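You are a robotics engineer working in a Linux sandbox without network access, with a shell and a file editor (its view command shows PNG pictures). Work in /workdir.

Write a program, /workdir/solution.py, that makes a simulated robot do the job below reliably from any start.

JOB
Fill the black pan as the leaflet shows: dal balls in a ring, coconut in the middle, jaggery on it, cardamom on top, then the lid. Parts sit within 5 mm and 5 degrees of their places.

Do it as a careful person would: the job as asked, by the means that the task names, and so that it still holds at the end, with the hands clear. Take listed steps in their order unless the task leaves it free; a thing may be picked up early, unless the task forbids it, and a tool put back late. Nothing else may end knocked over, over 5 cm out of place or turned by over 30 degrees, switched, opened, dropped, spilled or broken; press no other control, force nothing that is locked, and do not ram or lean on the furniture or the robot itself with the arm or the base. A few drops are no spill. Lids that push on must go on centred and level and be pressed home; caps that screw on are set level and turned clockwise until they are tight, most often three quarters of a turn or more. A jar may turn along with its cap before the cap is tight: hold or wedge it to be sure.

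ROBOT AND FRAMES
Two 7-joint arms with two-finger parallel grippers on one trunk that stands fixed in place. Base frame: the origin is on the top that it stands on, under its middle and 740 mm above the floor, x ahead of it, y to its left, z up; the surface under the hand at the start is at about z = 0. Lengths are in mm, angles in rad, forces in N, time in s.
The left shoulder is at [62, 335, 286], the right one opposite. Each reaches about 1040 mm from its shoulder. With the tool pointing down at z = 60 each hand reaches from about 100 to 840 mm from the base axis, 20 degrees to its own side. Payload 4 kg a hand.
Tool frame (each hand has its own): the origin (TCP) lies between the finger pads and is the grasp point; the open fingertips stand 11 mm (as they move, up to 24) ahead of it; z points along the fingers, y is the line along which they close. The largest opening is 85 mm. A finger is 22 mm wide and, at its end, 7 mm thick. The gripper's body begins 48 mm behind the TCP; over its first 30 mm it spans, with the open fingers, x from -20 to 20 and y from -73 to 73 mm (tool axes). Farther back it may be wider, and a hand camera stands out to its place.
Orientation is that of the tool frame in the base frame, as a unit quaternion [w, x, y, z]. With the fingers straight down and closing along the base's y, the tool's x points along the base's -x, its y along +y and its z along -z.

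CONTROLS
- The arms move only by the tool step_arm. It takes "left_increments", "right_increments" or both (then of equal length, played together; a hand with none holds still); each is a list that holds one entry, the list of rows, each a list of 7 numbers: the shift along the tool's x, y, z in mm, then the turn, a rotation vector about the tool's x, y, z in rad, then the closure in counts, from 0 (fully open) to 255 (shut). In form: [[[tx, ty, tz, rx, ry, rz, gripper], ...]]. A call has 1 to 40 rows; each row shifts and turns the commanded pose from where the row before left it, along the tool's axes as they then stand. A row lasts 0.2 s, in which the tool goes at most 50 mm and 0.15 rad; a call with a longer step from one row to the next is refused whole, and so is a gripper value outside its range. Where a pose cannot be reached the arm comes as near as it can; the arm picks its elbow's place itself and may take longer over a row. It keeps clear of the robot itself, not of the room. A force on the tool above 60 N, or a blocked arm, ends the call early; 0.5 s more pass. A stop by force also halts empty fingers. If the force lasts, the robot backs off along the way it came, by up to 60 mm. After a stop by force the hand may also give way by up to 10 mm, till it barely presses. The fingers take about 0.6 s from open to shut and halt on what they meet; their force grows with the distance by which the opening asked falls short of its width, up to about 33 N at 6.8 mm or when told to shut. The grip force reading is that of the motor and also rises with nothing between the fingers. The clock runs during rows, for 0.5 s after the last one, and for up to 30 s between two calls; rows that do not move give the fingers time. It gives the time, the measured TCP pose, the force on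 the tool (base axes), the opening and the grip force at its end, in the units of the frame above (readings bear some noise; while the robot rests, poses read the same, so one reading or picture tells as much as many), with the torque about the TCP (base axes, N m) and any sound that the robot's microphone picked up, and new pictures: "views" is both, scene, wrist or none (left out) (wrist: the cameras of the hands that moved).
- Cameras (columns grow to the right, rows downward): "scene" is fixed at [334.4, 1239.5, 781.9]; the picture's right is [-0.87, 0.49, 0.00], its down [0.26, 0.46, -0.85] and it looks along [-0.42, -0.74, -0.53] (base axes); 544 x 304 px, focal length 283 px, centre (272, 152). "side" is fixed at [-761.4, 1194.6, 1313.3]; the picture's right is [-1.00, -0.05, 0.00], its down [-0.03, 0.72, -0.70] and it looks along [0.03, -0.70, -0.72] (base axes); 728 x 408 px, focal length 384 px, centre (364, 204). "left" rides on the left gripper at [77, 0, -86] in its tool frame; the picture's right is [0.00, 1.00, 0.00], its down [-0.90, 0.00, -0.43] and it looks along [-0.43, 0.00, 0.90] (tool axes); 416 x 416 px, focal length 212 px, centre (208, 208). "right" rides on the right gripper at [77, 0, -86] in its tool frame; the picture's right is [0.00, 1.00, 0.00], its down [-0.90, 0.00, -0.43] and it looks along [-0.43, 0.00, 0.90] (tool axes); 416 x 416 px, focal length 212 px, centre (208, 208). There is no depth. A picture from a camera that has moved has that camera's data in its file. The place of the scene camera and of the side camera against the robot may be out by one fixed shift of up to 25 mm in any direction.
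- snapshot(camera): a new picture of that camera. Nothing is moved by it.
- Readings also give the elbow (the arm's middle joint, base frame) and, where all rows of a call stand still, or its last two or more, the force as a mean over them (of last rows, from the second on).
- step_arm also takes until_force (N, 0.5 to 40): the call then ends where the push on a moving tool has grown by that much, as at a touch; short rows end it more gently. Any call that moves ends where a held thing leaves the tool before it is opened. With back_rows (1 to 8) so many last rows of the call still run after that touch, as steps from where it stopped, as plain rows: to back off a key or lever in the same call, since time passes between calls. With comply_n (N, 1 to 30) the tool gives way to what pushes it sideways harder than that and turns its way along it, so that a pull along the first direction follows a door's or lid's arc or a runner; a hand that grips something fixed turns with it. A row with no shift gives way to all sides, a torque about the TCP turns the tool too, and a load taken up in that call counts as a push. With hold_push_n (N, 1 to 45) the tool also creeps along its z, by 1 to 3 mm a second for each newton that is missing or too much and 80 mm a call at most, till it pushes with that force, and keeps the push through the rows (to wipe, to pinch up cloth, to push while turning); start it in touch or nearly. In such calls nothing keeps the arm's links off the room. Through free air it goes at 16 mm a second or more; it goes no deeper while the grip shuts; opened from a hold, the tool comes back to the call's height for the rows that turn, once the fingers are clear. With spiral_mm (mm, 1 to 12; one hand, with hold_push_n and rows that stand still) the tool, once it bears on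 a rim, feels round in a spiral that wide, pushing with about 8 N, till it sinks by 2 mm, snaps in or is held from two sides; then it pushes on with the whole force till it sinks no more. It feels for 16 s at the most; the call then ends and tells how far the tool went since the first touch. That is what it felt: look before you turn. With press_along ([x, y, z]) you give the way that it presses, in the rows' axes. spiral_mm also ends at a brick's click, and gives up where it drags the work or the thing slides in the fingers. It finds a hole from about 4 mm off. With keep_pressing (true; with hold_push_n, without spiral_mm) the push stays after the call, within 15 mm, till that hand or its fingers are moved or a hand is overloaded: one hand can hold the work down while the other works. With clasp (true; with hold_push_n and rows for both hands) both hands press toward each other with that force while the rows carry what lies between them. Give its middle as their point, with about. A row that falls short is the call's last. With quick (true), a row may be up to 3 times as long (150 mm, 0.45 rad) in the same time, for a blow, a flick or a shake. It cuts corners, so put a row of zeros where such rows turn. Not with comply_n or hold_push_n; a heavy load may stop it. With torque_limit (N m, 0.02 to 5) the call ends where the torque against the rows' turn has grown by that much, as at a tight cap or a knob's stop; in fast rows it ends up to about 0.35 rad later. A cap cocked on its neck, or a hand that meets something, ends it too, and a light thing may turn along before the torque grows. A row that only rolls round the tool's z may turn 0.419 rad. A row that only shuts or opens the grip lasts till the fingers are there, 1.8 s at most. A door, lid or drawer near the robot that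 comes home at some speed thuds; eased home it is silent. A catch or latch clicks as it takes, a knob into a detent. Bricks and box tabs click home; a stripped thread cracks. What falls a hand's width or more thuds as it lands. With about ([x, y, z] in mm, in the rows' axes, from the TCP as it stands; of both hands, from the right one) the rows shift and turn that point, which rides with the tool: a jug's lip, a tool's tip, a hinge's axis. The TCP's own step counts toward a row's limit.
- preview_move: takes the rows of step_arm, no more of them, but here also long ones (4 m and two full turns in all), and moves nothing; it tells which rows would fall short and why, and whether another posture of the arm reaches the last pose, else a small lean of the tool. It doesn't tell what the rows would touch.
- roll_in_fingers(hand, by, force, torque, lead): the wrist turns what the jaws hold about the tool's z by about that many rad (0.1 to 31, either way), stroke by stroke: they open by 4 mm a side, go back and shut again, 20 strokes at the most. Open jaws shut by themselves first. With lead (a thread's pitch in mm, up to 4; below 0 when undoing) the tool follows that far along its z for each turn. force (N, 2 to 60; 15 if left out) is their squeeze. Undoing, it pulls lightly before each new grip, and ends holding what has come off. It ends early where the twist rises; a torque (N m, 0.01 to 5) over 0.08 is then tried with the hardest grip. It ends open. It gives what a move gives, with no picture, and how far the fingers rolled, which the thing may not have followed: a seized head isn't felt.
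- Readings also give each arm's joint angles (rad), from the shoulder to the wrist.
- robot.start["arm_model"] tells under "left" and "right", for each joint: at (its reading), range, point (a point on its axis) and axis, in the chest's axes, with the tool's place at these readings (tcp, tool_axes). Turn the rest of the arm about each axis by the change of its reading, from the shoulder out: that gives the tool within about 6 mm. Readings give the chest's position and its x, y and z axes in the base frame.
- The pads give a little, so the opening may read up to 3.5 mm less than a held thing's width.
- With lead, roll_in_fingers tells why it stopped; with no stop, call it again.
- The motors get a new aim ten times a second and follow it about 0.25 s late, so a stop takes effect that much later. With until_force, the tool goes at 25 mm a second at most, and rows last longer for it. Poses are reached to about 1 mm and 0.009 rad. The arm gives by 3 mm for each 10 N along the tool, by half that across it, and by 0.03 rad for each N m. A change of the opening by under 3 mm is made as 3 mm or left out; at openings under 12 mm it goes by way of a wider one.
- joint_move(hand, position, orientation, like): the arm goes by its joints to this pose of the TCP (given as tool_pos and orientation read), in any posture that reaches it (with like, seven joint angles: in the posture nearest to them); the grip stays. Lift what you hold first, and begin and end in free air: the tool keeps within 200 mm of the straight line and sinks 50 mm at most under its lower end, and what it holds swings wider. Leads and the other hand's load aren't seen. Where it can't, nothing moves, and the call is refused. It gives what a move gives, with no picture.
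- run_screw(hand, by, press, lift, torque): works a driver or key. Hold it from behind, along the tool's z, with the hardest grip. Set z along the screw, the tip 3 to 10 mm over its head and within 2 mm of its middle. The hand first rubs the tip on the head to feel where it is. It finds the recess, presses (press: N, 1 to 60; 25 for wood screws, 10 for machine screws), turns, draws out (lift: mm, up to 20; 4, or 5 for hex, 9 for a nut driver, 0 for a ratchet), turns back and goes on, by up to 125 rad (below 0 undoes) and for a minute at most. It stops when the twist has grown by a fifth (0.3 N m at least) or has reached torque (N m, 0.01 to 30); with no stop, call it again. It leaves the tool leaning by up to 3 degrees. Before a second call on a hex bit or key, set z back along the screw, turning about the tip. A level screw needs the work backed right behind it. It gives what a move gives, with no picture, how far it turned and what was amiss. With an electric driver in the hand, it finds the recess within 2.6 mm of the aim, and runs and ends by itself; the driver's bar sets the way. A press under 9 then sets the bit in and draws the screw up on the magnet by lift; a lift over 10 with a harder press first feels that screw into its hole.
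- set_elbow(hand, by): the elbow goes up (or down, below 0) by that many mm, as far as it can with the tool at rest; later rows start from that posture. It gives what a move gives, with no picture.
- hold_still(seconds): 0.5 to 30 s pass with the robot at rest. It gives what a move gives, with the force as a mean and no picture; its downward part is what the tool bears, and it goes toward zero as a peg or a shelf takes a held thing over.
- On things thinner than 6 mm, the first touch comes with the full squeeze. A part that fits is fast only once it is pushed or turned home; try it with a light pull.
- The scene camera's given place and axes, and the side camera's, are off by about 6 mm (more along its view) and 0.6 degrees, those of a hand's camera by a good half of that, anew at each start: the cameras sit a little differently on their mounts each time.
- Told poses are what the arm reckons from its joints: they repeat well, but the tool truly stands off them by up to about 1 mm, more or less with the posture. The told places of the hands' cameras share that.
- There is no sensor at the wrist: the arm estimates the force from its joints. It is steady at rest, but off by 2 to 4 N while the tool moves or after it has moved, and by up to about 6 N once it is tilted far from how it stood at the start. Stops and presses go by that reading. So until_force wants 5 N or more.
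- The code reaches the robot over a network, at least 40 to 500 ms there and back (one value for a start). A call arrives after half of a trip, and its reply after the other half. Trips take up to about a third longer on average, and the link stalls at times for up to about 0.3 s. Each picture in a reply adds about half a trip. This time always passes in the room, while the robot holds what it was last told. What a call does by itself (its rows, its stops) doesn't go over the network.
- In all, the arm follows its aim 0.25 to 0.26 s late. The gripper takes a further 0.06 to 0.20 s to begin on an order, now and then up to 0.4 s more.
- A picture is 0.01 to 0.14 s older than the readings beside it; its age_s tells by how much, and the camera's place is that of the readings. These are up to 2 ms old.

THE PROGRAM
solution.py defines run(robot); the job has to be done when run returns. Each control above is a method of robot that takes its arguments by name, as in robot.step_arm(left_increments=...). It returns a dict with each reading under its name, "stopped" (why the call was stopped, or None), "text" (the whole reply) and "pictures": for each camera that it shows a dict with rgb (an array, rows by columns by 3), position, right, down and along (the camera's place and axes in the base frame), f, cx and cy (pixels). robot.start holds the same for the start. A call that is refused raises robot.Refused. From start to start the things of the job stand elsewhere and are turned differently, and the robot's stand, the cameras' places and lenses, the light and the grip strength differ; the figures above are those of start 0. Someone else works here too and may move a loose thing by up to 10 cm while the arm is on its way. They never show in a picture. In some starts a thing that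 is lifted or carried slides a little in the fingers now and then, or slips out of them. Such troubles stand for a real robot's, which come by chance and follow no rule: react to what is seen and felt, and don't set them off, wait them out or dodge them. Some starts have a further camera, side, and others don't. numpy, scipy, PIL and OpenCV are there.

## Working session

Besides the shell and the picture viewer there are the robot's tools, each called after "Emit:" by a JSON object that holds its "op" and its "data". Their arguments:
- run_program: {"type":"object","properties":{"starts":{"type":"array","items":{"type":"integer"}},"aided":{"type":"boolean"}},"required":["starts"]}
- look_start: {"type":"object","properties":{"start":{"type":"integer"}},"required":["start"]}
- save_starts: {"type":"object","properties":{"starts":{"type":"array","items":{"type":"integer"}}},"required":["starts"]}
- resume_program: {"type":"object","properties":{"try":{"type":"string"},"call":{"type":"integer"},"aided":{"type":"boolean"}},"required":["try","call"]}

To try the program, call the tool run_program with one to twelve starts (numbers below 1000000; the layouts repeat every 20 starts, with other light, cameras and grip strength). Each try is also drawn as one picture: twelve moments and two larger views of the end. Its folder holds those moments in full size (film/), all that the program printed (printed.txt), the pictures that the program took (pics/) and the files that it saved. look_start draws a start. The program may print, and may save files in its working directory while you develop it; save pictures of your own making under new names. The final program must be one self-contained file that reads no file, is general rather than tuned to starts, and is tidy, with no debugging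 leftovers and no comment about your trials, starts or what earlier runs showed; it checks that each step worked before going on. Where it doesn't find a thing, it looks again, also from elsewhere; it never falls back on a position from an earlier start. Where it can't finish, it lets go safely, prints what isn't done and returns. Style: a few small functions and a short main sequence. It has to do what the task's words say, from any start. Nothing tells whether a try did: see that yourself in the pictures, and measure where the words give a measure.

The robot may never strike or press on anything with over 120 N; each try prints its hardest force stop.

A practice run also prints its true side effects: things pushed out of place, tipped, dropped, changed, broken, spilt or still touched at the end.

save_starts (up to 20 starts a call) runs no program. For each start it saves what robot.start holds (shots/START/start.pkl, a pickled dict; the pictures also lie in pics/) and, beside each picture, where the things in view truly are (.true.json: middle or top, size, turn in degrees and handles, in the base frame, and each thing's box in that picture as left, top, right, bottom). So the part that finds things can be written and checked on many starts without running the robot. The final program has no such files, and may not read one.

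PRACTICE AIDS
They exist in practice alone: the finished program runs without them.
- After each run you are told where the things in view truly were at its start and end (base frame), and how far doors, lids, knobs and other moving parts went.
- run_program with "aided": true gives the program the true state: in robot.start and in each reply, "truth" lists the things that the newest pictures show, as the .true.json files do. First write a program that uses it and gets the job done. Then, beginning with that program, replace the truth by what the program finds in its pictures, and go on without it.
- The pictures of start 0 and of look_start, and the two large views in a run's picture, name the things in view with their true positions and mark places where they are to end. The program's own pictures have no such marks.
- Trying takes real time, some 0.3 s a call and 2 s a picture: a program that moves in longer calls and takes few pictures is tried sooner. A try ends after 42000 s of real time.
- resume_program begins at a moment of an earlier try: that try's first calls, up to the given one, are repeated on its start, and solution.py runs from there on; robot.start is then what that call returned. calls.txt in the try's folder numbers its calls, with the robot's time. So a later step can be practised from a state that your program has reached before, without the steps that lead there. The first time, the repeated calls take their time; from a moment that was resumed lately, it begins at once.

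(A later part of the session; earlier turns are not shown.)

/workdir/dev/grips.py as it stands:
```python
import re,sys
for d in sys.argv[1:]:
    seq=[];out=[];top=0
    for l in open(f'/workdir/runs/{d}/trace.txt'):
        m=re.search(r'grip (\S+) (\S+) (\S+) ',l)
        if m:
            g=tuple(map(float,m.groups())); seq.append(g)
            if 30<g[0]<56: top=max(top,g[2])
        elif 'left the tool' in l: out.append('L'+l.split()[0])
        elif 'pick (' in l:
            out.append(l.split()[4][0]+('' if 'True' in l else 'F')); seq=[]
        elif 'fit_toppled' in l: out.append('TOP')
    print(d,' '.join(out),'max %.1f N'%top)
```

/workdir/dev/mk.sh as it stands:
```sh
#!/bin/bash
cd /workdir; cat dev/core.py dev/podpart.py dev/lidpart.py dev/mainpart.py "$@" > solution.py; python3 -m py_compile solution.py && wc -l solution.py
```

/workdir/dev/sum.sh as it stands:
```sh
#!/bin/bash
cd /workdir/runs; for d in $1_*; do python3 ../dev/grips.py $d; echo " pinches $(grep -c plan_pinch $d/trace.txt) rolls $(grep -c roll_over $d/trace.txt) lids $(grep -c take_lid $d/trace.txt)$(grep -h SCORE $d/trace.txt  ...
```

Emit:
{"op": "run_program", "data": {"starts": [300,302,304,306,308,310,312,314,316,318,321,333], "aided": true}}

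```text
start 300: the program ran to its end; ended at 663 s after 366 calls; force stops 0; side effects: none; picture: runs/057_start300/film.png
truly, at the start (base frame, mm): black puran pan middle [403.0, 67.0, 25.0], turned -90.0 degrees; dal ball middle [274.0, -159.0, 21.0], turned 88.0 degrees; dal ball middle [272.0, -234.0, 21.0], turned 138.0 degrees; dal ball middle [349.0, -161.0, 21.0], turned -172.0 degrees; dal ball middle [347.0, -236.0, 21.0], turned -122.0 degrees; dal ball middle [424.0, -164.0, 21.0], turned -72.0 degrees; dal ball middle [422.0, -239.0, 21.0], turned -22.0 degrees; coconut cake middle [408.0, -339.0, 14.0], turned 88.0 degrees; jaggery block middle [322.0, -313.0, 15.0], turned 88.0 degrees; large cardamom middle [269.0, -332.0, 8.0], turned 67.0 degrees; glass lid middle [357.0, 322.0, 34.0], turned -90.0 degrees; ingredient tray middle [346.0, -261.0, 9.0], turned -92.0 degrees; puran leaflet middle [644.0, -96.0, 133.0], turned -90.0 degrees; orange t-shirt middle [378.0, -568.0, 36.0], its own corners (two of the hem, then the upper outer ends) [[373.0, -489.0, 5.0], [381.0, -561.0, 5.0], [279.0, -617.0, 5.0], [454.0, -513.0, 5.0]], the middle of its top edge [355.0, -652.0, 9.0], 21% lying open; washing basket middle [368.0, -565.0, 40.0], turned -180.0 degrees
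truly, at the end (base frame, mm): black puran pan middle [403.0, 67.0, 25.0], turned -90.0 degrees; dal ball middle [429.0, 67.0, 22.0], turned 117.0 degrees; dal ball middle [308.0, -1.0, 22.0], turned -163.0 degrees; dal ball middle [370.0, 103.0, 22.0], turned 141.0 degrees; dal ball middle [370.0, -34.0, 22.0], turned -167.0 degrees; dal ball middle [309.0, 69.0, 22.0], turned -99.0 degrees; dal ball middle [428.0, 0.0, 22.0], turned -14.0 degrees; coconut cake middle [371.0, 33.0, 15.0], turned 79.0 degrees; jaggery block middle [370.0, 34.0, 36.0], turned 134.0 degrees; glass lid middle [368.0, 33.0, 76.0], turned -90.0 degrees; orange t-shirt middle [378.0, -568.0, 36.0], its own corners (two of the hem, then the upper outer ends) [[373.0, -489.0, 5.0], [381.0, -561.0, 5.0], [279.0, -617.0, 5.0], [454.0, -513.0, 5.0]], the middle of its top edge [355.0, -652.0, 9.0], 21% lying open; washing basket middle [368.0, -565.0, 40.0], turned -180.0 degrees; red napkin middle [393.0, 579.0, 15.0], its own corners [[360.0, 550.0, 1.0], [303.0, 609.0, 7.0], [362.0, 640.0, 3.0], [485.0, 483.0, 1.0]], 33% lying open; ingredient tray middle [348.0, -263.0, 9.0], turned -91.0 degrees

start 302: the program ran to its end; ended at 652 s after 362 calls; force stops 0; side effects: none; picture: runs/057_start302/film.png
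truly, at the start (base frame, mm): black puran pan middle [402.0, 64.0, 25.0], turned -91.0 degrees; dal ball middle [283.0, -160.0, 21.0], turned 90.0 degrees; dal ball middle [283.0, -235.0, 21.0], turned 140.0 degrees; dal ball middle [358.0, -160.0, 21.0], turned -170.0 degrees; dal ball middle [358.0, -235.0, 21.0], turned -120.0 degrees; dal ball middle [433.0, -160.0, 21.0], turned -70.0 degrees; dal ball middle [433.0, -235.0, 21.0], turned -20.0 degrees; coconut cake middle [423.0, -335.0, 14.0], turned 90.0 degrees; jaggery block middle [336.0, -312.0, 15.0], turned 90.0 degrees; large cardamom middle [334.0, -381.0, 8.0], turned 141.0 degrees; glass lid middle [360.0, 319.0, 34.0], turned -91.0 degrees; orange t-shirt middle [378.0, -568.0, 36.0], its own corners (two of the hem, then the upper outer ends) [[373.0, -489.0, 5.0], [381.0, -561.0, 5.0], [279.0, -617.0, 5.0], [454.0, -513.0, 5.0]], the middle of its top edge [355.0, -652.0, 9.0], 21% lying open; washing basket middle [368.0, -565.0, 40.0], turned -180.0 degrees; ingredient tray middle [358.0, -260.0, 9.0], turned -90.0 degrees; puran leaflet middle [640.0, -104.0, 133.0], turned -91.0 degrees
truly, at the end (base frame, mm): black puran pan middle [402.0, 64.0, 25.0], turned -91.0 degrees; dal ball middle [426.0, 61.0, 22.0], turned 110.0 degrees; dal ball middle [423.0, -6.0, 22.0], turned 138.0 degrees; dal ball middle [367.0, 99.0, 22.0], turned 145.0 degrees; dal ball middle [305.0, -6.0, 22.0], turned 36.0 degrees; dal ball middle [306.0, 65.0, 22.0], turned -96.0 degrees; dal ball middle [365.0, -41.0, 22.0], turned -72.0 degrees; coconut cake middle [365.0, 27.0, 15.0], turned 130.0 degrees; jaggery block middle [365.0, 28.0, 36.0], turned 137.0 degrees; glass lid middle [367.0, 28.0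, 76.0], turned -90.0 degrees; orange t-shirt middle [378.0, -568.0, 36.0], its own corners (two of the hem, then the upper outer ends) [[373.0, -489.0, 5.0], [381.0, -561.0, 5.0], [279.0, -617.0, 5.0], [454.0, -513.0, 5.0]], the middle of its top edge [355.0, -652.0, 9.0], 21% lying open; washing basket middle [368.0, -565.0, 40.0], turned -180.0 degrees; red napkin middle [393.0, 579.0, 15.0], its own corners [[360.0, 550.0, 1.0], [303.0, 609.0, 7.0], [362.0, 640.0, 3.0], [485.0, 483.0, 1.0]], 33% lying open; ingredient tray middle [358.0, -260.0, 9.0], turned -90.0 degrees

start 304: the program ran to its end; ended at 651 s after 361 calls; force stops 0; side effects: none; picture: runs/057_start304/film.png
truly, at the start (base frame, mm): black puran pan middle [358.0, 113.0, 25.0], turned -90.0 degrees; dal ball middle [226.0, -115.0, 21.0], turned 90.0 degrees; dal ball middle [225.0, -190.0, 21.0], turned 140.0 degrees; dal ball middle [301.0, -115.0, 21.0], turned -170.0 degrees; dal ball middle [300.0, -190.0, 21.0], turned -120.0 degrees; dal ball middle [376.0, -116.0, 21.0], turned -70.0 degrees; dal ball middle [375.0, -191.0, 21.0], turned -20.0 degrees; coconut cake middle [365.0, -291.0, 14.0], turned 90.0 degrees; jaggery block middle [278.0, -267.0, 15.0], turned 90.0 degrees; large cardamom middle [324.0, -372.0, 9.0], turned 2.0 degrees; glass lid middle [315.0, 368.0, 34.0], turned -90.0 degrees; puran leaflet middle [596.0, -54.0, 133.0], turned -90.0 degrees; ingredient tray middle [300.0, -215.0, 9.0], turned -90.0 degrees; orange t-shirt middle [328.0, -518.0, 36.0], its own corners (two of the hem, then the upper outer ends) [[323.0, -439.0, 5.0], [331.0, -511.0, 5.0], [229.0, -567.0, 5.0], [404.0, -463.0, 5.0]], the middle of its top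 edge [305.0, -602.0, 9.0], 21% lying open; washing basket middle [318.0, -515.0, 40.0], turned -180.0 degrees
truly, at the end (base frame, mm): black puran pan middle [358.0, 113.0, 25.0], turned -90.0 degrees; dal ball middle [382.0, 112.0, 22.0], turned 122.0 degrees; dal ball middle [262.0, 44.0, 22.0], turned 161.0 degrees; dal ball middle [322.0, 149.0, 22.0], turned 149.0 degrees; dal ball middle [321.0, 8.0, 22.0], turned -168.0 degrees; dal ball middle [262.0, 114.0, 22.0], turned -99.0 degrees; dal ball middle [382.0, 44.0, 22.0], turned -25.0 degrees; coconut cake middle [322.0, 78.0, 15.0], turned 137.0 degrees; jaggery block middle [322.0, 79.0, 36.0], turned 92.0 degrees; glass lid middle [323.0, 77.0, 76.0], turned -90.0 degrees; orange t-shirt middle [328.0, -518.0, 36.0], its own corners (two of the hem, then the upper outer ends) [[323.0, -439.0, 5.0], [331.0, -511.0, 5.0], [229.0, -567.0, 5.0], [404.0, -463.0, 5.0]], the middle of its top edge [305.0, -602.0, 9.0], 21% lying open; washing basket middle [318.0, -515.0, 40.0], turned -180.0 degrees; red napkin middle [343.0, 629.0, 15.0], its own corners [[310.0, 600.0, 1.0], [253.0, 659.0, 7.0], [312.0, 690.0, 3.0], [435.0, 533.0, 1.0]], 33% lying open; ingredient tray middle [300.0, -215.0, 9.0], turned -90.0 degrees

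start 306: the program ran to its end; ended at 746 s after 366 calls; force stops 0; side effects: none; picture: runs/057_start306/film.png
truly, at the start (base frame, mm): black puran pan middle [403.0, 85.0, 25.0], turned -90.0 degrees; dal ball middle [267.0, -168.0, 21.0], turned 94.0 degrees; dal ball middle [273.0, -243.0, 21.0], turned 144.0 degrees; dal ball middle [341.0, -162.0, 21.0], turned -166.0 degrees; dal ball middle [347.0, -237.0, 21.0], turned -116.0 degrees; dal ball middle [416.0, -156.0, 21.0], turned -66.0 degrees; dal ball middle [422.0, -231.0, 21.0], turned -16.0 degrees; coconut cake middle [420.0, -332.0, 14.0], turned 94.0 degrees; jaggery block middle [331.0, -316.0, 15.0], turned 94.0 degrees; large cardamom middle [333.0, -385.0, 8.0], turned 137.0 degrees; glass lid middle [358.0, 340.0, 34.0], turned -90.0 degrees; puran leaflet middle [643.0, -80.0, 133.0], turned -90.0 degrees; ingredient tray middle [349.0, -262.0, 9.0], turned -86.0 degrees; orange t-shirt middle [378.0, -568.0, 36.0], its own corners (two of the hem, then the upper outer ends) [[373.0, -489.0, 5.0], [381.0, -561.0, 5.0], [279.0, -617.0, 5.0], [454.0, -513.0, 5.0]], the middle of its top edge [355.0, -652.0, 9.0], 21% lying open; washing basket middle [368.0, -565.0, 40.0], turned -180.0 degrees
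truly, at the end (base frame, mm): black puran pan middle [403.0, 85.0, 25.0], turned -90.0 degrees; dal ball middle [427.0, 17.0, 22.0], turned 113.0 degrees; dal ball middle [369.0, -17.0, 22.0], turned 78.0 degrees; dal ball middle [367.0, 120.0, 22.0], turned 150.0 degrees; dal ball middle [308.0, 15.0, 22.0], turned -38.0 degrees; dal ball middle [428.0, 85.0, 22.0], turned -4.0 degrees; dal ball middle [309.0, 83.0, 22.0], turned 109.0 degrees; coconut cake middle [368.0, 50.0, 15.0], turned -174.0 degrees; jaggery block middle [368.0, 50.0, 36.0], turned 142.0 degrees; glass lid middle [368.0, 51.0, 76.0], turned -87.0 degrees; orange t-shirt middle [378.0, -568.0, 36.0], its own corners (two of the hem, then the upper outer ends) [[373.0, -489.0, 5.0], [381.0, -561.0, 5.0], [279.0, -617.0, 5.0], [454.0, -513.0, 5.0]], the middle of its top edge [355.0, -652.0, 9.0], 21% lying open; washing basket middle [368.0, -565.0, 40.0], turned -180.0 degrees; red napkin middle [393.0, 579.0, 15.0], its own corners [[360.0, 550.0, 1.0], [303.0, 609.0, 7.0], [362.0, 640.0, 3.0], [485.0, 483.0, 1.0]], 33% lying open; ingredient tray middle [349.0, -262.0, 9.0], turned -85.0 degrees

start 308: the program ran to its end; ended at 908 s after 441 calls; force stops 0; side effects: none; picture: runs/057_start308/film.png
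truly, at the start (base frame, mm): black puran pan middle [411.0, 118.0, 25.0], turned -92.0 degrees; dal ball middle [286.0, -121.0, 21.0], turned 89.0 degrees; dal ball middle [284.0, -196.0, 21.0], turned 139.0 degrees; dal ball middle [361.0, -123.0, 21.0], turned -171.0 degrees; dal ball middle [359.0, -198.0, 21.0], turned -121.0 degrees; dal ball middle [436.0, -125.0, 21.0], turned -71.0 degrees; dal ball middle [434.0, -200.0, 21.0], turned -21.0 degrees; coconut cake middle [422.0, -299.0, 14.0], turned 89.0 degrees; jaggery block middle [336.0, -275.0, 15.0], turned 89.0 degrees; glass lid middle [373.0, 374.0, 34.0], turned -92.0 degrees; puran leaflet middle [647.0, -53.0, 133.0], turned -92.0 degrees; ingredient tray middle [359.0, -223.0, 9.0], turned -91.0 degrees; orange t-shirt middle [378.0, -518.0, 36.0], its own corners (two of the hem, then the upper outer ends) [[373.0, -439.0, 5.0], [381.0, -511.0, 5.0], [279.0, -567.0, 5.0], [454.0, -463.0, 5.0]], the middle of its top edge [355.0, -602.0, 9.0], 21% lying open; washing basket middle [368.0, -515.0, 40.0], turned -180.0 degrees
truly, at the end (base frame, mm): black puran pan middle [411.0, 118.0, 25.0], turned -92.0 degrees; dal ball middle [435.0, 115.0, 22.0], turned 116.0 degrees; dal ball middle [316.0, 123.0, 22.0], turned 109.0 degrees; dal ball middle [378.0, 154.0, 22.0], turned 152.0 degrees; dal ball middle [315.0, 53.0, 22.0], turned -49.0 degrees; dal ball middle [435.0, 49.0, 22.0], turned -66.0 degrees; dal ball middle [374.0, 16.0, 22.0], turned -73.0 degrees; coconut cake middle [374.0, 86.0, 15.0], turned 136.0 degrees; jaggery block middle [376.0, 85.0, 36.0], turned 130.0 degrees; glass lid middle [376.0, 83.0, 76.0], turned -93.0 degrees; orange t-shirt middle [378.0, -518.0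, 36.0], its own corners (two of the hem, then the upper outer ends) [[373.0, -439.0, 5.0], [381.0, -511.0, 5.0], [279.0, -567.0, 5.0], [454.0, -463.0, 5.0]], the middle of its top edge [355.0, -602.0, 9.0], 21% lying open; washing basket middle [368.0, -515.0, 40.0], turned -180.0 degrees; red napkin middle [393.0, 629.0, 15.0], its own corners [[360.0, 600.0, 1.0], [303.0, 659.0, 7.0], [362.0, 690.0, 3.0], [485.0, 533.0, 1.0]], 33% lying open; ingredient tray middle [359.0, -223.0, 9.0], turned -91.0 degrees

start 310: the program ran to its end; ended at 938 s after 452 calls; force stops 0; side effects: none; picture: runs/057_start310/film.png
truly, at the start (base frame, mm): black puran pan middle [411.0, 124.0, 25.0], turned -90.0 degrees; dal ball middle [283.0, -110.0, 21.0], turned 90.0 degrees; dal ball middle [283.0, -185.0, 21.0], turned 140.0 degrees; dal ball middle [358.0, -110.0, 21.0], turned -170.0 degrees; dal ball middle [358.0, -185.0, 21.0], turned -120.0 degrees; dal ball middle [433.0, -110.0, 21.0], turned -70.0 degrees; dal ball middle [433.0, -185.0, 21.0], turned -20.0 degrees; coconut cake middle [423.0, -285.0, 14.0], turned 90.0 degrees; jaggery block middle [336.0, -262.0, 15.0], turned 90.0 degrees; glass lid middle [366.0, 379.0, 34.0], turned -90.0 degrees; ingredient tray middle [358.0, -210.0, 9.0], turned -90.0 degrees; orange t-shirt middle [377.0, -518.0, 36.0], its own corners (two of the hem, then the upper outer ends) [[373.0, -439.0, 5.0], [381.0, -511.0, 5.0], [279.0, -567.0, 5.0], [454.0, -463.0, 5.0]], the middle of its top edge [355.0, -602.0, 9.0], 21% lying open; puran leaflet middle [651.0, -41.0, 133.0], turned -90.0 degrees; washing basket middle [368.0, -515.0, 40.0], turned 180.0 degrees
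truly, at the end (base frame, mm): black puran pan middle [411.0, 124.0, 25.0], turned -90.0 degrees; dal ball middle [436.0, 124.0, 22.0], turned 116.0 degrees; dal ball middle [317.0, 55.0, 22.0], turned -158.0 degrees; dal ball middle [376.0, 159.0, 22.0], turned 151.0 degrees; dal ball middle [376.0, 20.0, 22.0], turned -168.0 degrees; dal ball middle [317.0, 124.0, 22.0], turned -89.0 degrees; dal ball middle [435.0, 55.0, 22.0], turned -15.0 degrees; coconut cake middle [374.0, 90.0, 15.0], turned 135.0 degrees; jaggery block middle [375.0, 89.0, 36.0], turned 130.0 degrees; glass lid middle [377.0, 87.0, 76.0], turned -90.0 degrees; orange t-shirt middle [377.0, -518.0, 36.0], its own corners (two of the hem, then the upper outer ends) [[373.0, -439.0, 5.0], [381.0, -511.0, 5.0], [279.0, -567.0, 5.0], [454.0, -463.0, 5.0]], the middle of its top edge [355.0, -602.0, 9.0], 21% lying open; washing basket middle [368.0, -515.0, 40.0], turned 180.0 degrees; red napkin middle [393.0, 629.0, 15.0], its own corners [[360.0, 599.0, 1.0], [303.0, 659.0, 7.0], [362.0, 690.0, 3.0], [485.0, 533.0, 1.0]], 33% lying open; ingredient tray middle [359.0, -210.0, 9.0], turned -90.0 degrees

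start 312: the program ran to its end; ended at 620 s after 357 calls; force stops 0; side effects: none; picture: runs/057_start312/film.png
truly, at the start (base frame, mm): black puran pan middle [360.0, 151.0, 25.0], turned -92.0 degrees; dal ball middle [213.0, -111.0, 21.0], turned 95.0 degrees; dal ball middle [220.0, -186.0, 21.0], turned 145.0 degrees; dal ball middle [288.0, -104.0, 21.0], turned -165.0 degrees; dal ball middle [295.0, -179.0, 21.0], turned -115.0 degrees; dal ball middle [363.0, -98.0, 21.0], turned -65.0 degrees; dal ball middle [369.0, -173.0, 21.0], turned -15.0 degrees; coconut cake middle [368.0, -273.0, 14.0], turned 95.0 degrees; jaggery block middle [280.0, -258.0, 15.0], turned 95.0 degrees; large cardamom middle [313.0, -330.0, 8.0], turned 10.0 degrees; glass lid middle [323.0, 407.0, 34.0], turned -92.0 degrees; puran leaflet middle [596.0, -21.0, 133.0], turned -92.0 degrees; ingredient tray middle [297.0, -204.0, 9.0], turned -85.0 degrees; orange t-shirt middle [327.0, -518.0, 36.0], its own corners (two of the hem, then the upper outer ends) [[323.0, -439.0, 5.0], [331.0, -511.0, 5.0], [229.0, -567.0, 5.0], [404.0, -463.0, 5.0]], the middle of its top edge [305.0, -602.0, 9.0], 21% lying open; washing basket middle [318.0, -515.0, 40.0], turned 180.0 degrees
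truly, at the end (base frame, mm): black puran pan middle [360.0, 151.0, 25.0], turned -92.0 degrees; dal ball middle [264.0, 153.0, 22.0], turned 57.0 degrees; dal ball middle [383.0, 81.0, 22.0], turned 95.0 degrees; dal ball middle [327.0, 187.0, 22.0], turned 154.0 degrees; dal ball middle [323.0, 48.0, 22.0], turned -172.0 degrees; dal ball middle [387.0, 148.0, 22.0], turned -36.0 degrees; dal ball middle [263.0, 82.0, 22.0], turned 42.0 degrees; coconut cake middle [325.0, 118.0, 15.0], turned 74.0 degrees; jaggery block middle [324.0, 115.0, 36.0], turned 136.0 degrees; glass lid middle [326.0, 116.0, 76.0], turned -92.0 degrees; orange t-shirt middle [327.0, -518.0, 36.0], its own corners (two of the hem, then the upper outer ends) [[323.0, -439.0, 5.0], [331.0, -511.0, 5.0], [229.0, -567.0, 5.0], [404.0, -463.0, 5.0]], the middle of its top edge [305.0, -602.0, 9.0], 21% lying open; washing basket middle [318.0, -515.0, 40.0], turned 180.0 degrees; red napkin middle [343.0, 629.0, 15.0], its own corners [[310.0, 599.0, 1.0], [253.0, 659.0, 7.0], [312.0, 690.0, 3.0], [435.0, 533.0, 1.0]], 33% lying open; ingredient tray middle [295.0, -204.0, 9.0], turned -85.0 degrees

start 314: the program ran to its end; ended at 889 s after 503 calls; force stops 0; side effects: none; picture: runs/057_start314/film.png
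truly, at the start (base frame, mm): black puran pan middle [410.0, 65.0, 25.0], turned -90.0 degrees; dal ball middle [283.0, -160.0, 21.0], turned 90.0 degrees; dal ball middle [283.0, -235.0, 21.0], turned 140.0 degrees; dal ball middle [358.0, -160.0, 21.0], turned -170.0 degrees; dal ball middle [358.0, -235.0, 21.0], turned -120.0 degrees; dal ball middle [433.0, -160.0, 21.0], turned -70.0 degrees; dal ball middle [433.0, -235.0, 21.0], turned -20.0 degrees; coconut cake middle [423.0, -335.0, 14.0], turned 90.0 degrees; jaggery block middle [336.0, -312.0, 15.0], turned 90.0 degrees; large cardamom middle [335.0, -422.0, 4.0], turned 112.0 degrees; glass lid middle [365.0, 320.0, 34.0], turned -90.0 degrees; puran leaflet middle [651.0, -99.0, 133.0], turned -90.0 degrees; ingredient tray middle [358.0, -260.0, 9.0], turned -90.0 degrees; orange t-shirt middle [378.0, -568.0, 36.0], its own corners (two of the hem, then the upper outer ends) [[373.0, -489.0, 5.0], [381.0, -561.0, 5.0], [279.0, -617.0, 5.0], [454.0, -513.0, 5.0]], the middle of its top edge [355.0, -652.0, 9.0], 21% lying open; washing basket middle [368.0, -565.0, 40.0], turned -180.0 degrees
truly, at the end (base frame, mm): black puran pan middle [410.0, 65.0, 25.0], turned -90.0 degrees; dal ball middle [433.0, 64.0, 22.0], turned 149.0 degrees; dal ball middle [313.0, 65.0, 22.0], turned -95.0 degrees; dal ball middle [434.0, -5.0, 22.0], turned -170.0 degrees; dal ball middle [315.0, -5.0, 22.0], turned -48.0 degrees; dal ball middle [374.0, 98.0, 22.0], turned -160.0 degrees; dal ball middle [374.0, -39.0, 22.0], turned -72.0 degrees; coconut cake middle [372.0, 30.0, 15.0], turned 139.0 degrees; jaggery block middle [374.0, 31.0, 36.0], turned 135.0 degrees; glass lid middle [375.0, 28.0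, 76.0], turned -90.0 degrees; orange t-shirt middle [378.0, -568.0, 36.0], its own corners (two of the hem, then the upper outer ends) [[373.0, -489.0, 5.0], [381.0, -561.0, 5.0], [279.0, -617.0, 5.0], [454.0, -513.0, 5.0]], the middle of its top edge [355.0, -652.0, 9.0], 21% lying open; washing basket middle [368.0, -565.0, 40.0], turned -180.0 degrees; red napkin middle [393.0, 579.0, 15.0], its own corners [[360.0, 550.0, 1.0], [303.0, 609.0, 7.0], [362.0, 640.0, 3.0], [485.0, 483.0, 1.0]], 33% lying open; ingredient tray middle [359.0, -262.0, 9.0], turned -90.0 degrees

start 316: the program ran to its end; ended at 969 s after 489 calls; force stops 0; side effects: none; picture: runs/057_start316/film.png
truly, at the start (base frame, mm): black puran pan middle [338.0, 203.0, 25.0], turned -91.0 degrees; dal ball middle [233.0, -60.0, 21.0], turned 90.0 degrees; dal ball middle [233.0, -135.0, 21.0], turned 140.0 degrees; dal ball middle [308.0, -60.0, 21.0], turned -170.0 degrees; dal ball middle [308.0, -135.0, 21.0], turned -120.0 degrees; dal ball middle [383.0, -60.0, 21.0], turned -70.0 degrees; dal ball middle [383.0, -135.0, 21.0], turned -20.0 degrees; coconut cake middle [373.0, -235.0, 14.0], turned 90.0 degrees; jaggery block middle [286.0, -212.0, 15.0], turned 90.0 degrees; large cardamom middle [251.0, -321.0, 4.0], turned 73.0 degrees; glass lid middle [298.0, 459.0, 34.0], turned -91.0 degrees; puran leaflet middle [574.0, 33.0, 133.0], turned -91.0 degrees; ingredient tray middle [308.0, -160.0, 9.0], turned -90.0 degrees
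truly, at the end (base frame, mm): black puran pan middle [338.0, 203.0, 25.0], turned -91.0 degrees; dal ball middle [362.0, 201.0, 22.0], turned 113.0 degrees; dal ball middle [241.0, 133.0, 22.0], turned -171.0 degrees; dal ball middle [302.0, 237.0, 22.0], turned 150.0 degrees; dal ball middle [360.0, 133.0, 22.0], turned -131.0 degrees; dal ball middle [242.0, 204.0, 22.0], turned -59.0 degrees; dal ball middle [299.0, 101.0, 22.0], turned -70.0 degrees; coconut cake middle [300.0, 168.0, 15.0], turned 136.0 degrees; jaggery block middle [303.0, 167.0, 36.0], turned 74.0 degrees; glass lid middle [304.0, 166.0, 76.0], turned -91.0 degrees; orange t-shirt middle [327.0, -468.0, 36.0], its own corners (two of the hem, then the upper outer ends) [[323.0, -389.0, 5.0], [331.0, -461.0, 5.0], [229.0, -517.0, 5.0], [404.0, -413.0, 5.0]], the middle of its top edge [305.0, -552.0, 9.0], 21% lying open; washing basket middle [318.0, -465.0, 40.0], turned 180.0 degrees; red napkin middle [343.0, 679.0, 15.0], its own corners [[310.0, 649.0, 1.0], [253.0, 709.0, 7.0], [312.0, 740.0, 3.0], [435.0, 583.0, 1.0]], 33% lying open; ingredient tray middle [307.0, -159.0, 9.0], turned -90.0 degrees

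start 318: the program ran to its end; ended at 644 s after 389 calls; force stops 0; side effects: none; picture: runs/057_start318/film.png
truly, at the start (base frame, mm): black puran pan middle [409.0, 74.0, 25.0], turned -90.0 degrees; dal ball middle [283.0, -160.0, 21.0], turned 90.0 degrees; dal ball middle [283.0, -235.0, 21.0], turned 140.0 degrees; dal ball middle [358.0, -160.0, 21.0], turned -170.0 degrees; dal ball middle [358.0, -235.0, 21.0], turned -120.0 degrees; dal ball middle [433.0, -160.0, 21.0], turned -70.0 degrees; dal ball middle [433.0, -235.0, 21.0], turned -20.0 degrees; coconut cake middle [423.0, -335.0, 14.0], turned 90.0 degrees; jaggery block middle [336.0, -312.0, 15.0], turned 90.0 degrees; large cardamom middle [414.0, -397.0, 9.0], turned 164.0 degrees; glass lid middle [366.0, 330.0, 34.0], turned -90.0 degrees; puran leaflet middle [648.0, -92.0, 133.0], turned -90.0 degrees; ingredient tray middle [358.0, -260.0, 9.0], turned -90.0 degrees; orange t-shirt middle [378.0, -568.0, 36.0], its own corners (two of the hem, then the upper outer ends) [[373.0, -489.0, 5.0], [381.0, -561.0, 5.0], [279.0, -617.0, 5.0], [454.0, -513.0, 5.0]], the middle of its top edge [355.0, -652.0, 9.0], 21% lying open; washing basket middle [368.0, -565.0, 40.0], turned -180.0 degrees
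truly, at the end (base frame, mm): black puran pan middle [409.0, 73.0, 25.0], turned -90.0 degrees; dal ball middle [433.0, 72.0, 22.0], turned 110.0 degrees; dal ball middle [313.0, 3.0, 22.0], turned -159.0 degrees; dal ball middle [374.0, 109.0, 22.0], turned 146.0 degrees; dal ball middle [375.0, -31.0, 22.0], turned -163.0 degrees; dal ball middle [314.0, 73.0, 22.0], turned -96.0 degrees; dal ball middle [434.0, 4.0, 22.0], turned -22.0 degrees; coconut cake middle [372.0, 38.0, 15.0], turned 130.0 degrees; jaggery block middle [373.0, 38.0, 36.0], turned 137.0 degrees; glass lid middle [376.0, 37.0, 76.0], turned -90.0 degrees; orange t-shirt middle [378.0, -568.0, 36.0], its own corners (two of the hem, then the upper outer ends) [[373.0, -489.0, 5.0], [381.0, -561.0, 5.0], [279.0, -617.0, 5.0], [454.0, -513.0, 5.0]], the middle of its top edge [355.0, -652.0, 9.0], 21% lying open; washing basket middle [368.0, -565.0, 40.0], turned -180.0 degrees; red napkin middle [393.0, 579.0, 15.0], its own corners [[360.0, 550.0, 1.0], [303.0, 609.0, 7.0], [362.0, 640.0, 3.0], [485.0, 483.0, 1.0]], 33% lying open; ingredient tray middle [359.0, -260.0, 9.0], turned -90.0 degrees

start 321: the program ran to its end; ended at 654 s after 365 calls; force stops 0; side effects: none; picture: runs/057_start321/film.png
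truly, at the start (base frame, mm): black puran pan middle [405.0, 175.0, 25.0], turned -90.0 degrees; dal ball middle [283.0, -60.0, 21.0], turned 90.0 degrees; dal ball middle [283.0, -135.0, 21.0], turned 140.0 degrees; dal ball middle [358.0, -60.0, 21.0], turned -170.0 degrees; dal ball middle [358.0, -135.0, 21.0], turned -120.0 degrees; dal ball middle [433.0, -60.0, 21.0], turned -70.0 degrees; dal ball middle [433.0, -135.0, 21.0], turned -20.0 degrees; coconut cake middle [423.0, -235.0, 14.0], turned 90.0 degrees; jaggery block middle [336.0, -212.0, 15.0], turned 90.0 degrees; large cardamom middle [475.0, -248.0, 16.0], turned 98.0 degrees; glass lid middle [360.0, 430.0, 34.0], turned -90.0 degrees; ingredient tray middle [358.0, -160.0, 9.0], turned -90.0 degrees; puran leaflet middle [645.0, 11.0, 133.0], turned -90.0 degrees; orange t-shirt middle [377.0, -468.0, 36.0], its own corners (two of the hem, then the upper outer ends) [[373.0, -389.0, 5.0], [381.0, -461.0, 5.0], [279.0, -517.0, 5.0], [454.0, -413.0, 5.0]], the middle of its top edge [355.0, -552.0, 9.0], 21% lying open; washing basket middle [368.0, -465.0, 40.0], turned 180.0 degrees
truly, at the end (base frame, mm): black puran pan middle [405.0, 175.0, 25.0], turned -90.0 degrees; dal ball middle [309.0, 175.0, 22.0], turned 63.0 degrees; dal ball middle [370.0, 72.0, 22.0], turned 81.0 degrees; dal ball middle [369.0, 210.0, 22.0], turned 148.0 degrees; dal ball middle [430.0, 104.0, 22.0], turned -113.0 degrees; dal ball middle [429.0, 174.0, 22.0], turned -42.0 degrees; dal ball middle [310.0, 106.0, 22.0], turned 33.0 degrees; coconut cake middle [368.0, 141.0, 15.0], turned 112.0 degrees; jaggery block middle [369.0, 140.0, 36.0], turned 124.0 degrees; glass lid middle [370.0, 138.0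, 76.0], turned -90.0 degrees; orange t-shirt middle [377.0, -468.0, 36.0], its own corners (two of the hem, then the upper outer ends) [[373.0, -389.0, 5.0], [381.0, -461.0, 5.0], [279.0, -517.0, 5.0], [454.0, -413.0, 5.0]], the middle of its top edge [355.0, -552.0, 9.0], 21% lying open; washing basket middle [368.0, -465.0, 40.0], turned 180.0 degrees; red napkin middle [393.0, 679.0, 15.0], its own corners [[360.0, 649.0, 1.0], [303.0, 709.0, 7.0], [362.0, 740.0, 3.0], [485.0, 583.0, 1.0]], 33% lying open; ingredient tray middle [358.0, -160.0, 9.0], turned -90.0 degrees

start 333: the program ran to its end; ended at 1210 s after 537 calls; force stops 0; side effects: none; picture: runs/057_start333/film.png
truly, at the start (base frame, mm): black puran pan middle [408.0, -7.0, 25.0], turned -92.0 degrees; dal ball middle [283.0, -260.0, 21.0], turned 90.0 degrees; dal ball middle [283.0, -335.0, 21.0], turned 140.0 degrees; dal ball middle [358.0, -260.0, 21.0], turned -170.0 degrees; dal ball middle [358.0, -335.0, 21.0], turned -120.0 degrees; dal ball middle [433.0, -260.0, 21.0], turned -70.0 degrees; dal ball middle [433.0, -335.0, 21.0], turned -20.0 degrees; coconut cake middle [423.0, -435.0, 14.0], turned 90.0 degrees; jaggery block middle [336.0, -412.0, 15.0], turned 90.0 degrees; large cardamom middle [249.0, -525.0, 4.0], turned 100.0 degrees; glass lid middle [373.0, 250.0, 34.0], turned -92.0 degrees; orange t-shirt middle [377.0, -668.0, 36.0], its own corners (two of the hem, then the upper outer ends) [[373.0, -589.0, 5.0], [381.0, -661.0, 5.0], [279.0, -717.0, 5.0], [454.0, -613.0, 5.0]], the middle of its top edge [355.0, -752.0, 9.0], 21% lying open; ingredient tray middle [358.0, -360.0, 9.0], turned -90.0 degrees; washing basket middle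 [368.0, -665.0, 40.0], turned 180.0 degrees; puran leaflet middle [641.0, -181.0, 133.0], turned -92.0 degrees
truly, at the end (base frame, mm): black puran pan middle [408.0, -7.0, 25.0], turned -92.0 degrees; dal ball middle [432.0, -8.0, 22.0], turned -26.0 degrees; dal ball middle [314.0, -2.0, 22.0], turned -96.0 degrees; dal ball middle [373.0, 31.0, 22.0], turned 146.0 degrees; dal ball middle [310.0, -71.0, 22.0], turned -33.0 degrees; dal ball middle [429.0, -76.0, 22.0], turned -52.0 degrees; dal ball middle [369.0, -107.0, 22.0], turned -82.0 degrees; coconut cake middle [370.0, -39.0, 15.0], turned 119.0 degrees; jaggery block middle [371.0, -40.0, 36.0], turned 149.0 degrees; glass lid middle [371.0, -42.0, 76.0], turned -92.0 degrees; orange t-shirt middle [377.0, -668.0, 36.0], its own corners (two of the hem, then the upper outer ends) [[373.0, -589.0, 5.0], [381.0, -661.0, 5.0], [279.0, -717.0, 5.0], [454.0, -613.0, 5.0]], the middle of its top edge [355.0, -752.0, 9.0], 21% lying open; washing basket middle [368.0, -665.0, 40.0], turned 180.0 degrees; red napkin middle [393.0, 479.0, 15.0], its own corners [[360.0, 449.0, 1.0], [303.0, 509.0, 7.0], [362.0, 540.0, 3.0], [485.0, 383.0, 1.0]], 33% lying open; ingredient tray middle [358.0, -360.0, 9.0], turned -90.0 degrees
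```

```bash
cd /workdir; dev/sum.sh 057; cat runs/057_*/printed.txt
```

```text
057_start300 b L89 b L114 b b L169 b b c j max 3.4 N
 pinches 2 rolls 0 lids 1 balls 1.3 2.8 2.6 1.5 3.6 2.5 | coc 3.2 | jag 2.8 | car 1.0 y0 | lid 1.0 y0
057_start302 b b b bF b b b L233 L234 L236 c j max 2.3 N
 pinches 1 rolls 0 lids 1 balls 2.2 0.7 1.3 2.4 1.6 2.5 | coc 3.0 | jag 2.1 | car 2.7 y1 | lid 1.7 y1
057_start304 b b b b b b c j max 4.7 N
 pinches 2 rolls 0 lids 1 balls 0.9 2.2 1.9 1.3 2.2 0.9 | coc 1.0 | jag 1.4 | car 3.0 y0 | lid 1.0 y0
057_start306 L74 b b bF b L165 b b L224 b c j max 2.8 N
 pinches 1 rolls 0 lids 1 balls 0.6 1.4 1.7 0.6 2.2 1.7 | coc 0.0 | jag 0.0 | car 1.0 y0 | lid 1.0 y3
057_start308 L71 b b L126 L132 L137 bF b b b TOP L271 b c j max 2.1 N
 pinches 2 rolls 0 lids 1 balls 1.8 1.1 2.2 1.6 1.8 2.1 | coc 1.9 | jag 1.4 | car 0.8 y0 | lid 1.7 y-1
057_start310 L70 b L103 b b b L183 b b c j max 2.0 N
 pinches 3 rolls 1 lids 1 balls 0.6 1.0 0.9 0.9 0.0 0.9 | coc 2.2 | jag 1.0 | car 1.0 y0 | lid 2.2 y0
057_start312 b L97 b b b b b c j max 1.9 N
 pinches 2 rolls 0 lids 1 balls 2.8 1.1 1.5 2.9 1.6 0.8 | coc 1.4 | jag 2.3 | car 1.5 y0 | lid 2.5 y0
057_start314 b bF b b b b b c j max 3.3 N
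 pinches 4 rolls 2 lids 1 balls 1.8 1.4 2.3 0.6 1.0 0.9 | coc 3.0 | jag 1.4 | car 1.0 y0 | lid 2.0 y0
057_start316 b b b b b b L212 c jF j L306 max 1.9 N
 pinches 4 rolls 1 lids 1 balls 1.3 1.7 1.3 2.4 2.6 1.5 | coc 2.5 | jag 1.7 | car 2.1 y0 | lid 3.1 y0
057_start318 b b b b b b c j max 2.1 N
 pinches 3 rolls 0 lids 1 balls 0.9 2.0 0.6 1.3 1.0 0.6 | coc 2.0 | jag 1.0 | car 1.0 y0 | lid 2.2 y0
057_start321 b b b b b b b c j max 2.7 N
 pinches 2 rolls 0 lids 1 balls 0.9 1.4 1.3 0.6 1.0 1.5 | coc 2.2 | jag 1.0 | car 1.4 y0 | lid 2.0 y0
057_start333 b b bF b L160 b b b c j max 2.1 N
 pinches 4 rolls 2 lids 1 balls 0.8 3.0 2.3 2.3 2.7 1.9 | coc 2.5 | jag 1.1 | car 1.8 y-1 | lid 1.5 y0
```

```bash
cd /workdir; cp solution.py dev/keep_057.py; dev/mk.sh; cp solution.py dev/final_058.py; md5sum solution.py; grep -nE "truth|open\(|pickle|print\(|start [0-9]|trial" solution.py; python3 -m pyflakes solution.py 2>&1 | head; awk 'length>130' solution.py | wc -l
```

```text
1215 solution.py
3046a2273e79c7ab06dffbe59d8c607b  solution.py
1213:        print(f'Not done: {", ".join(STEPS[table.step:])} ({reason}).')
python3.13: No module named pyflakes
0
```

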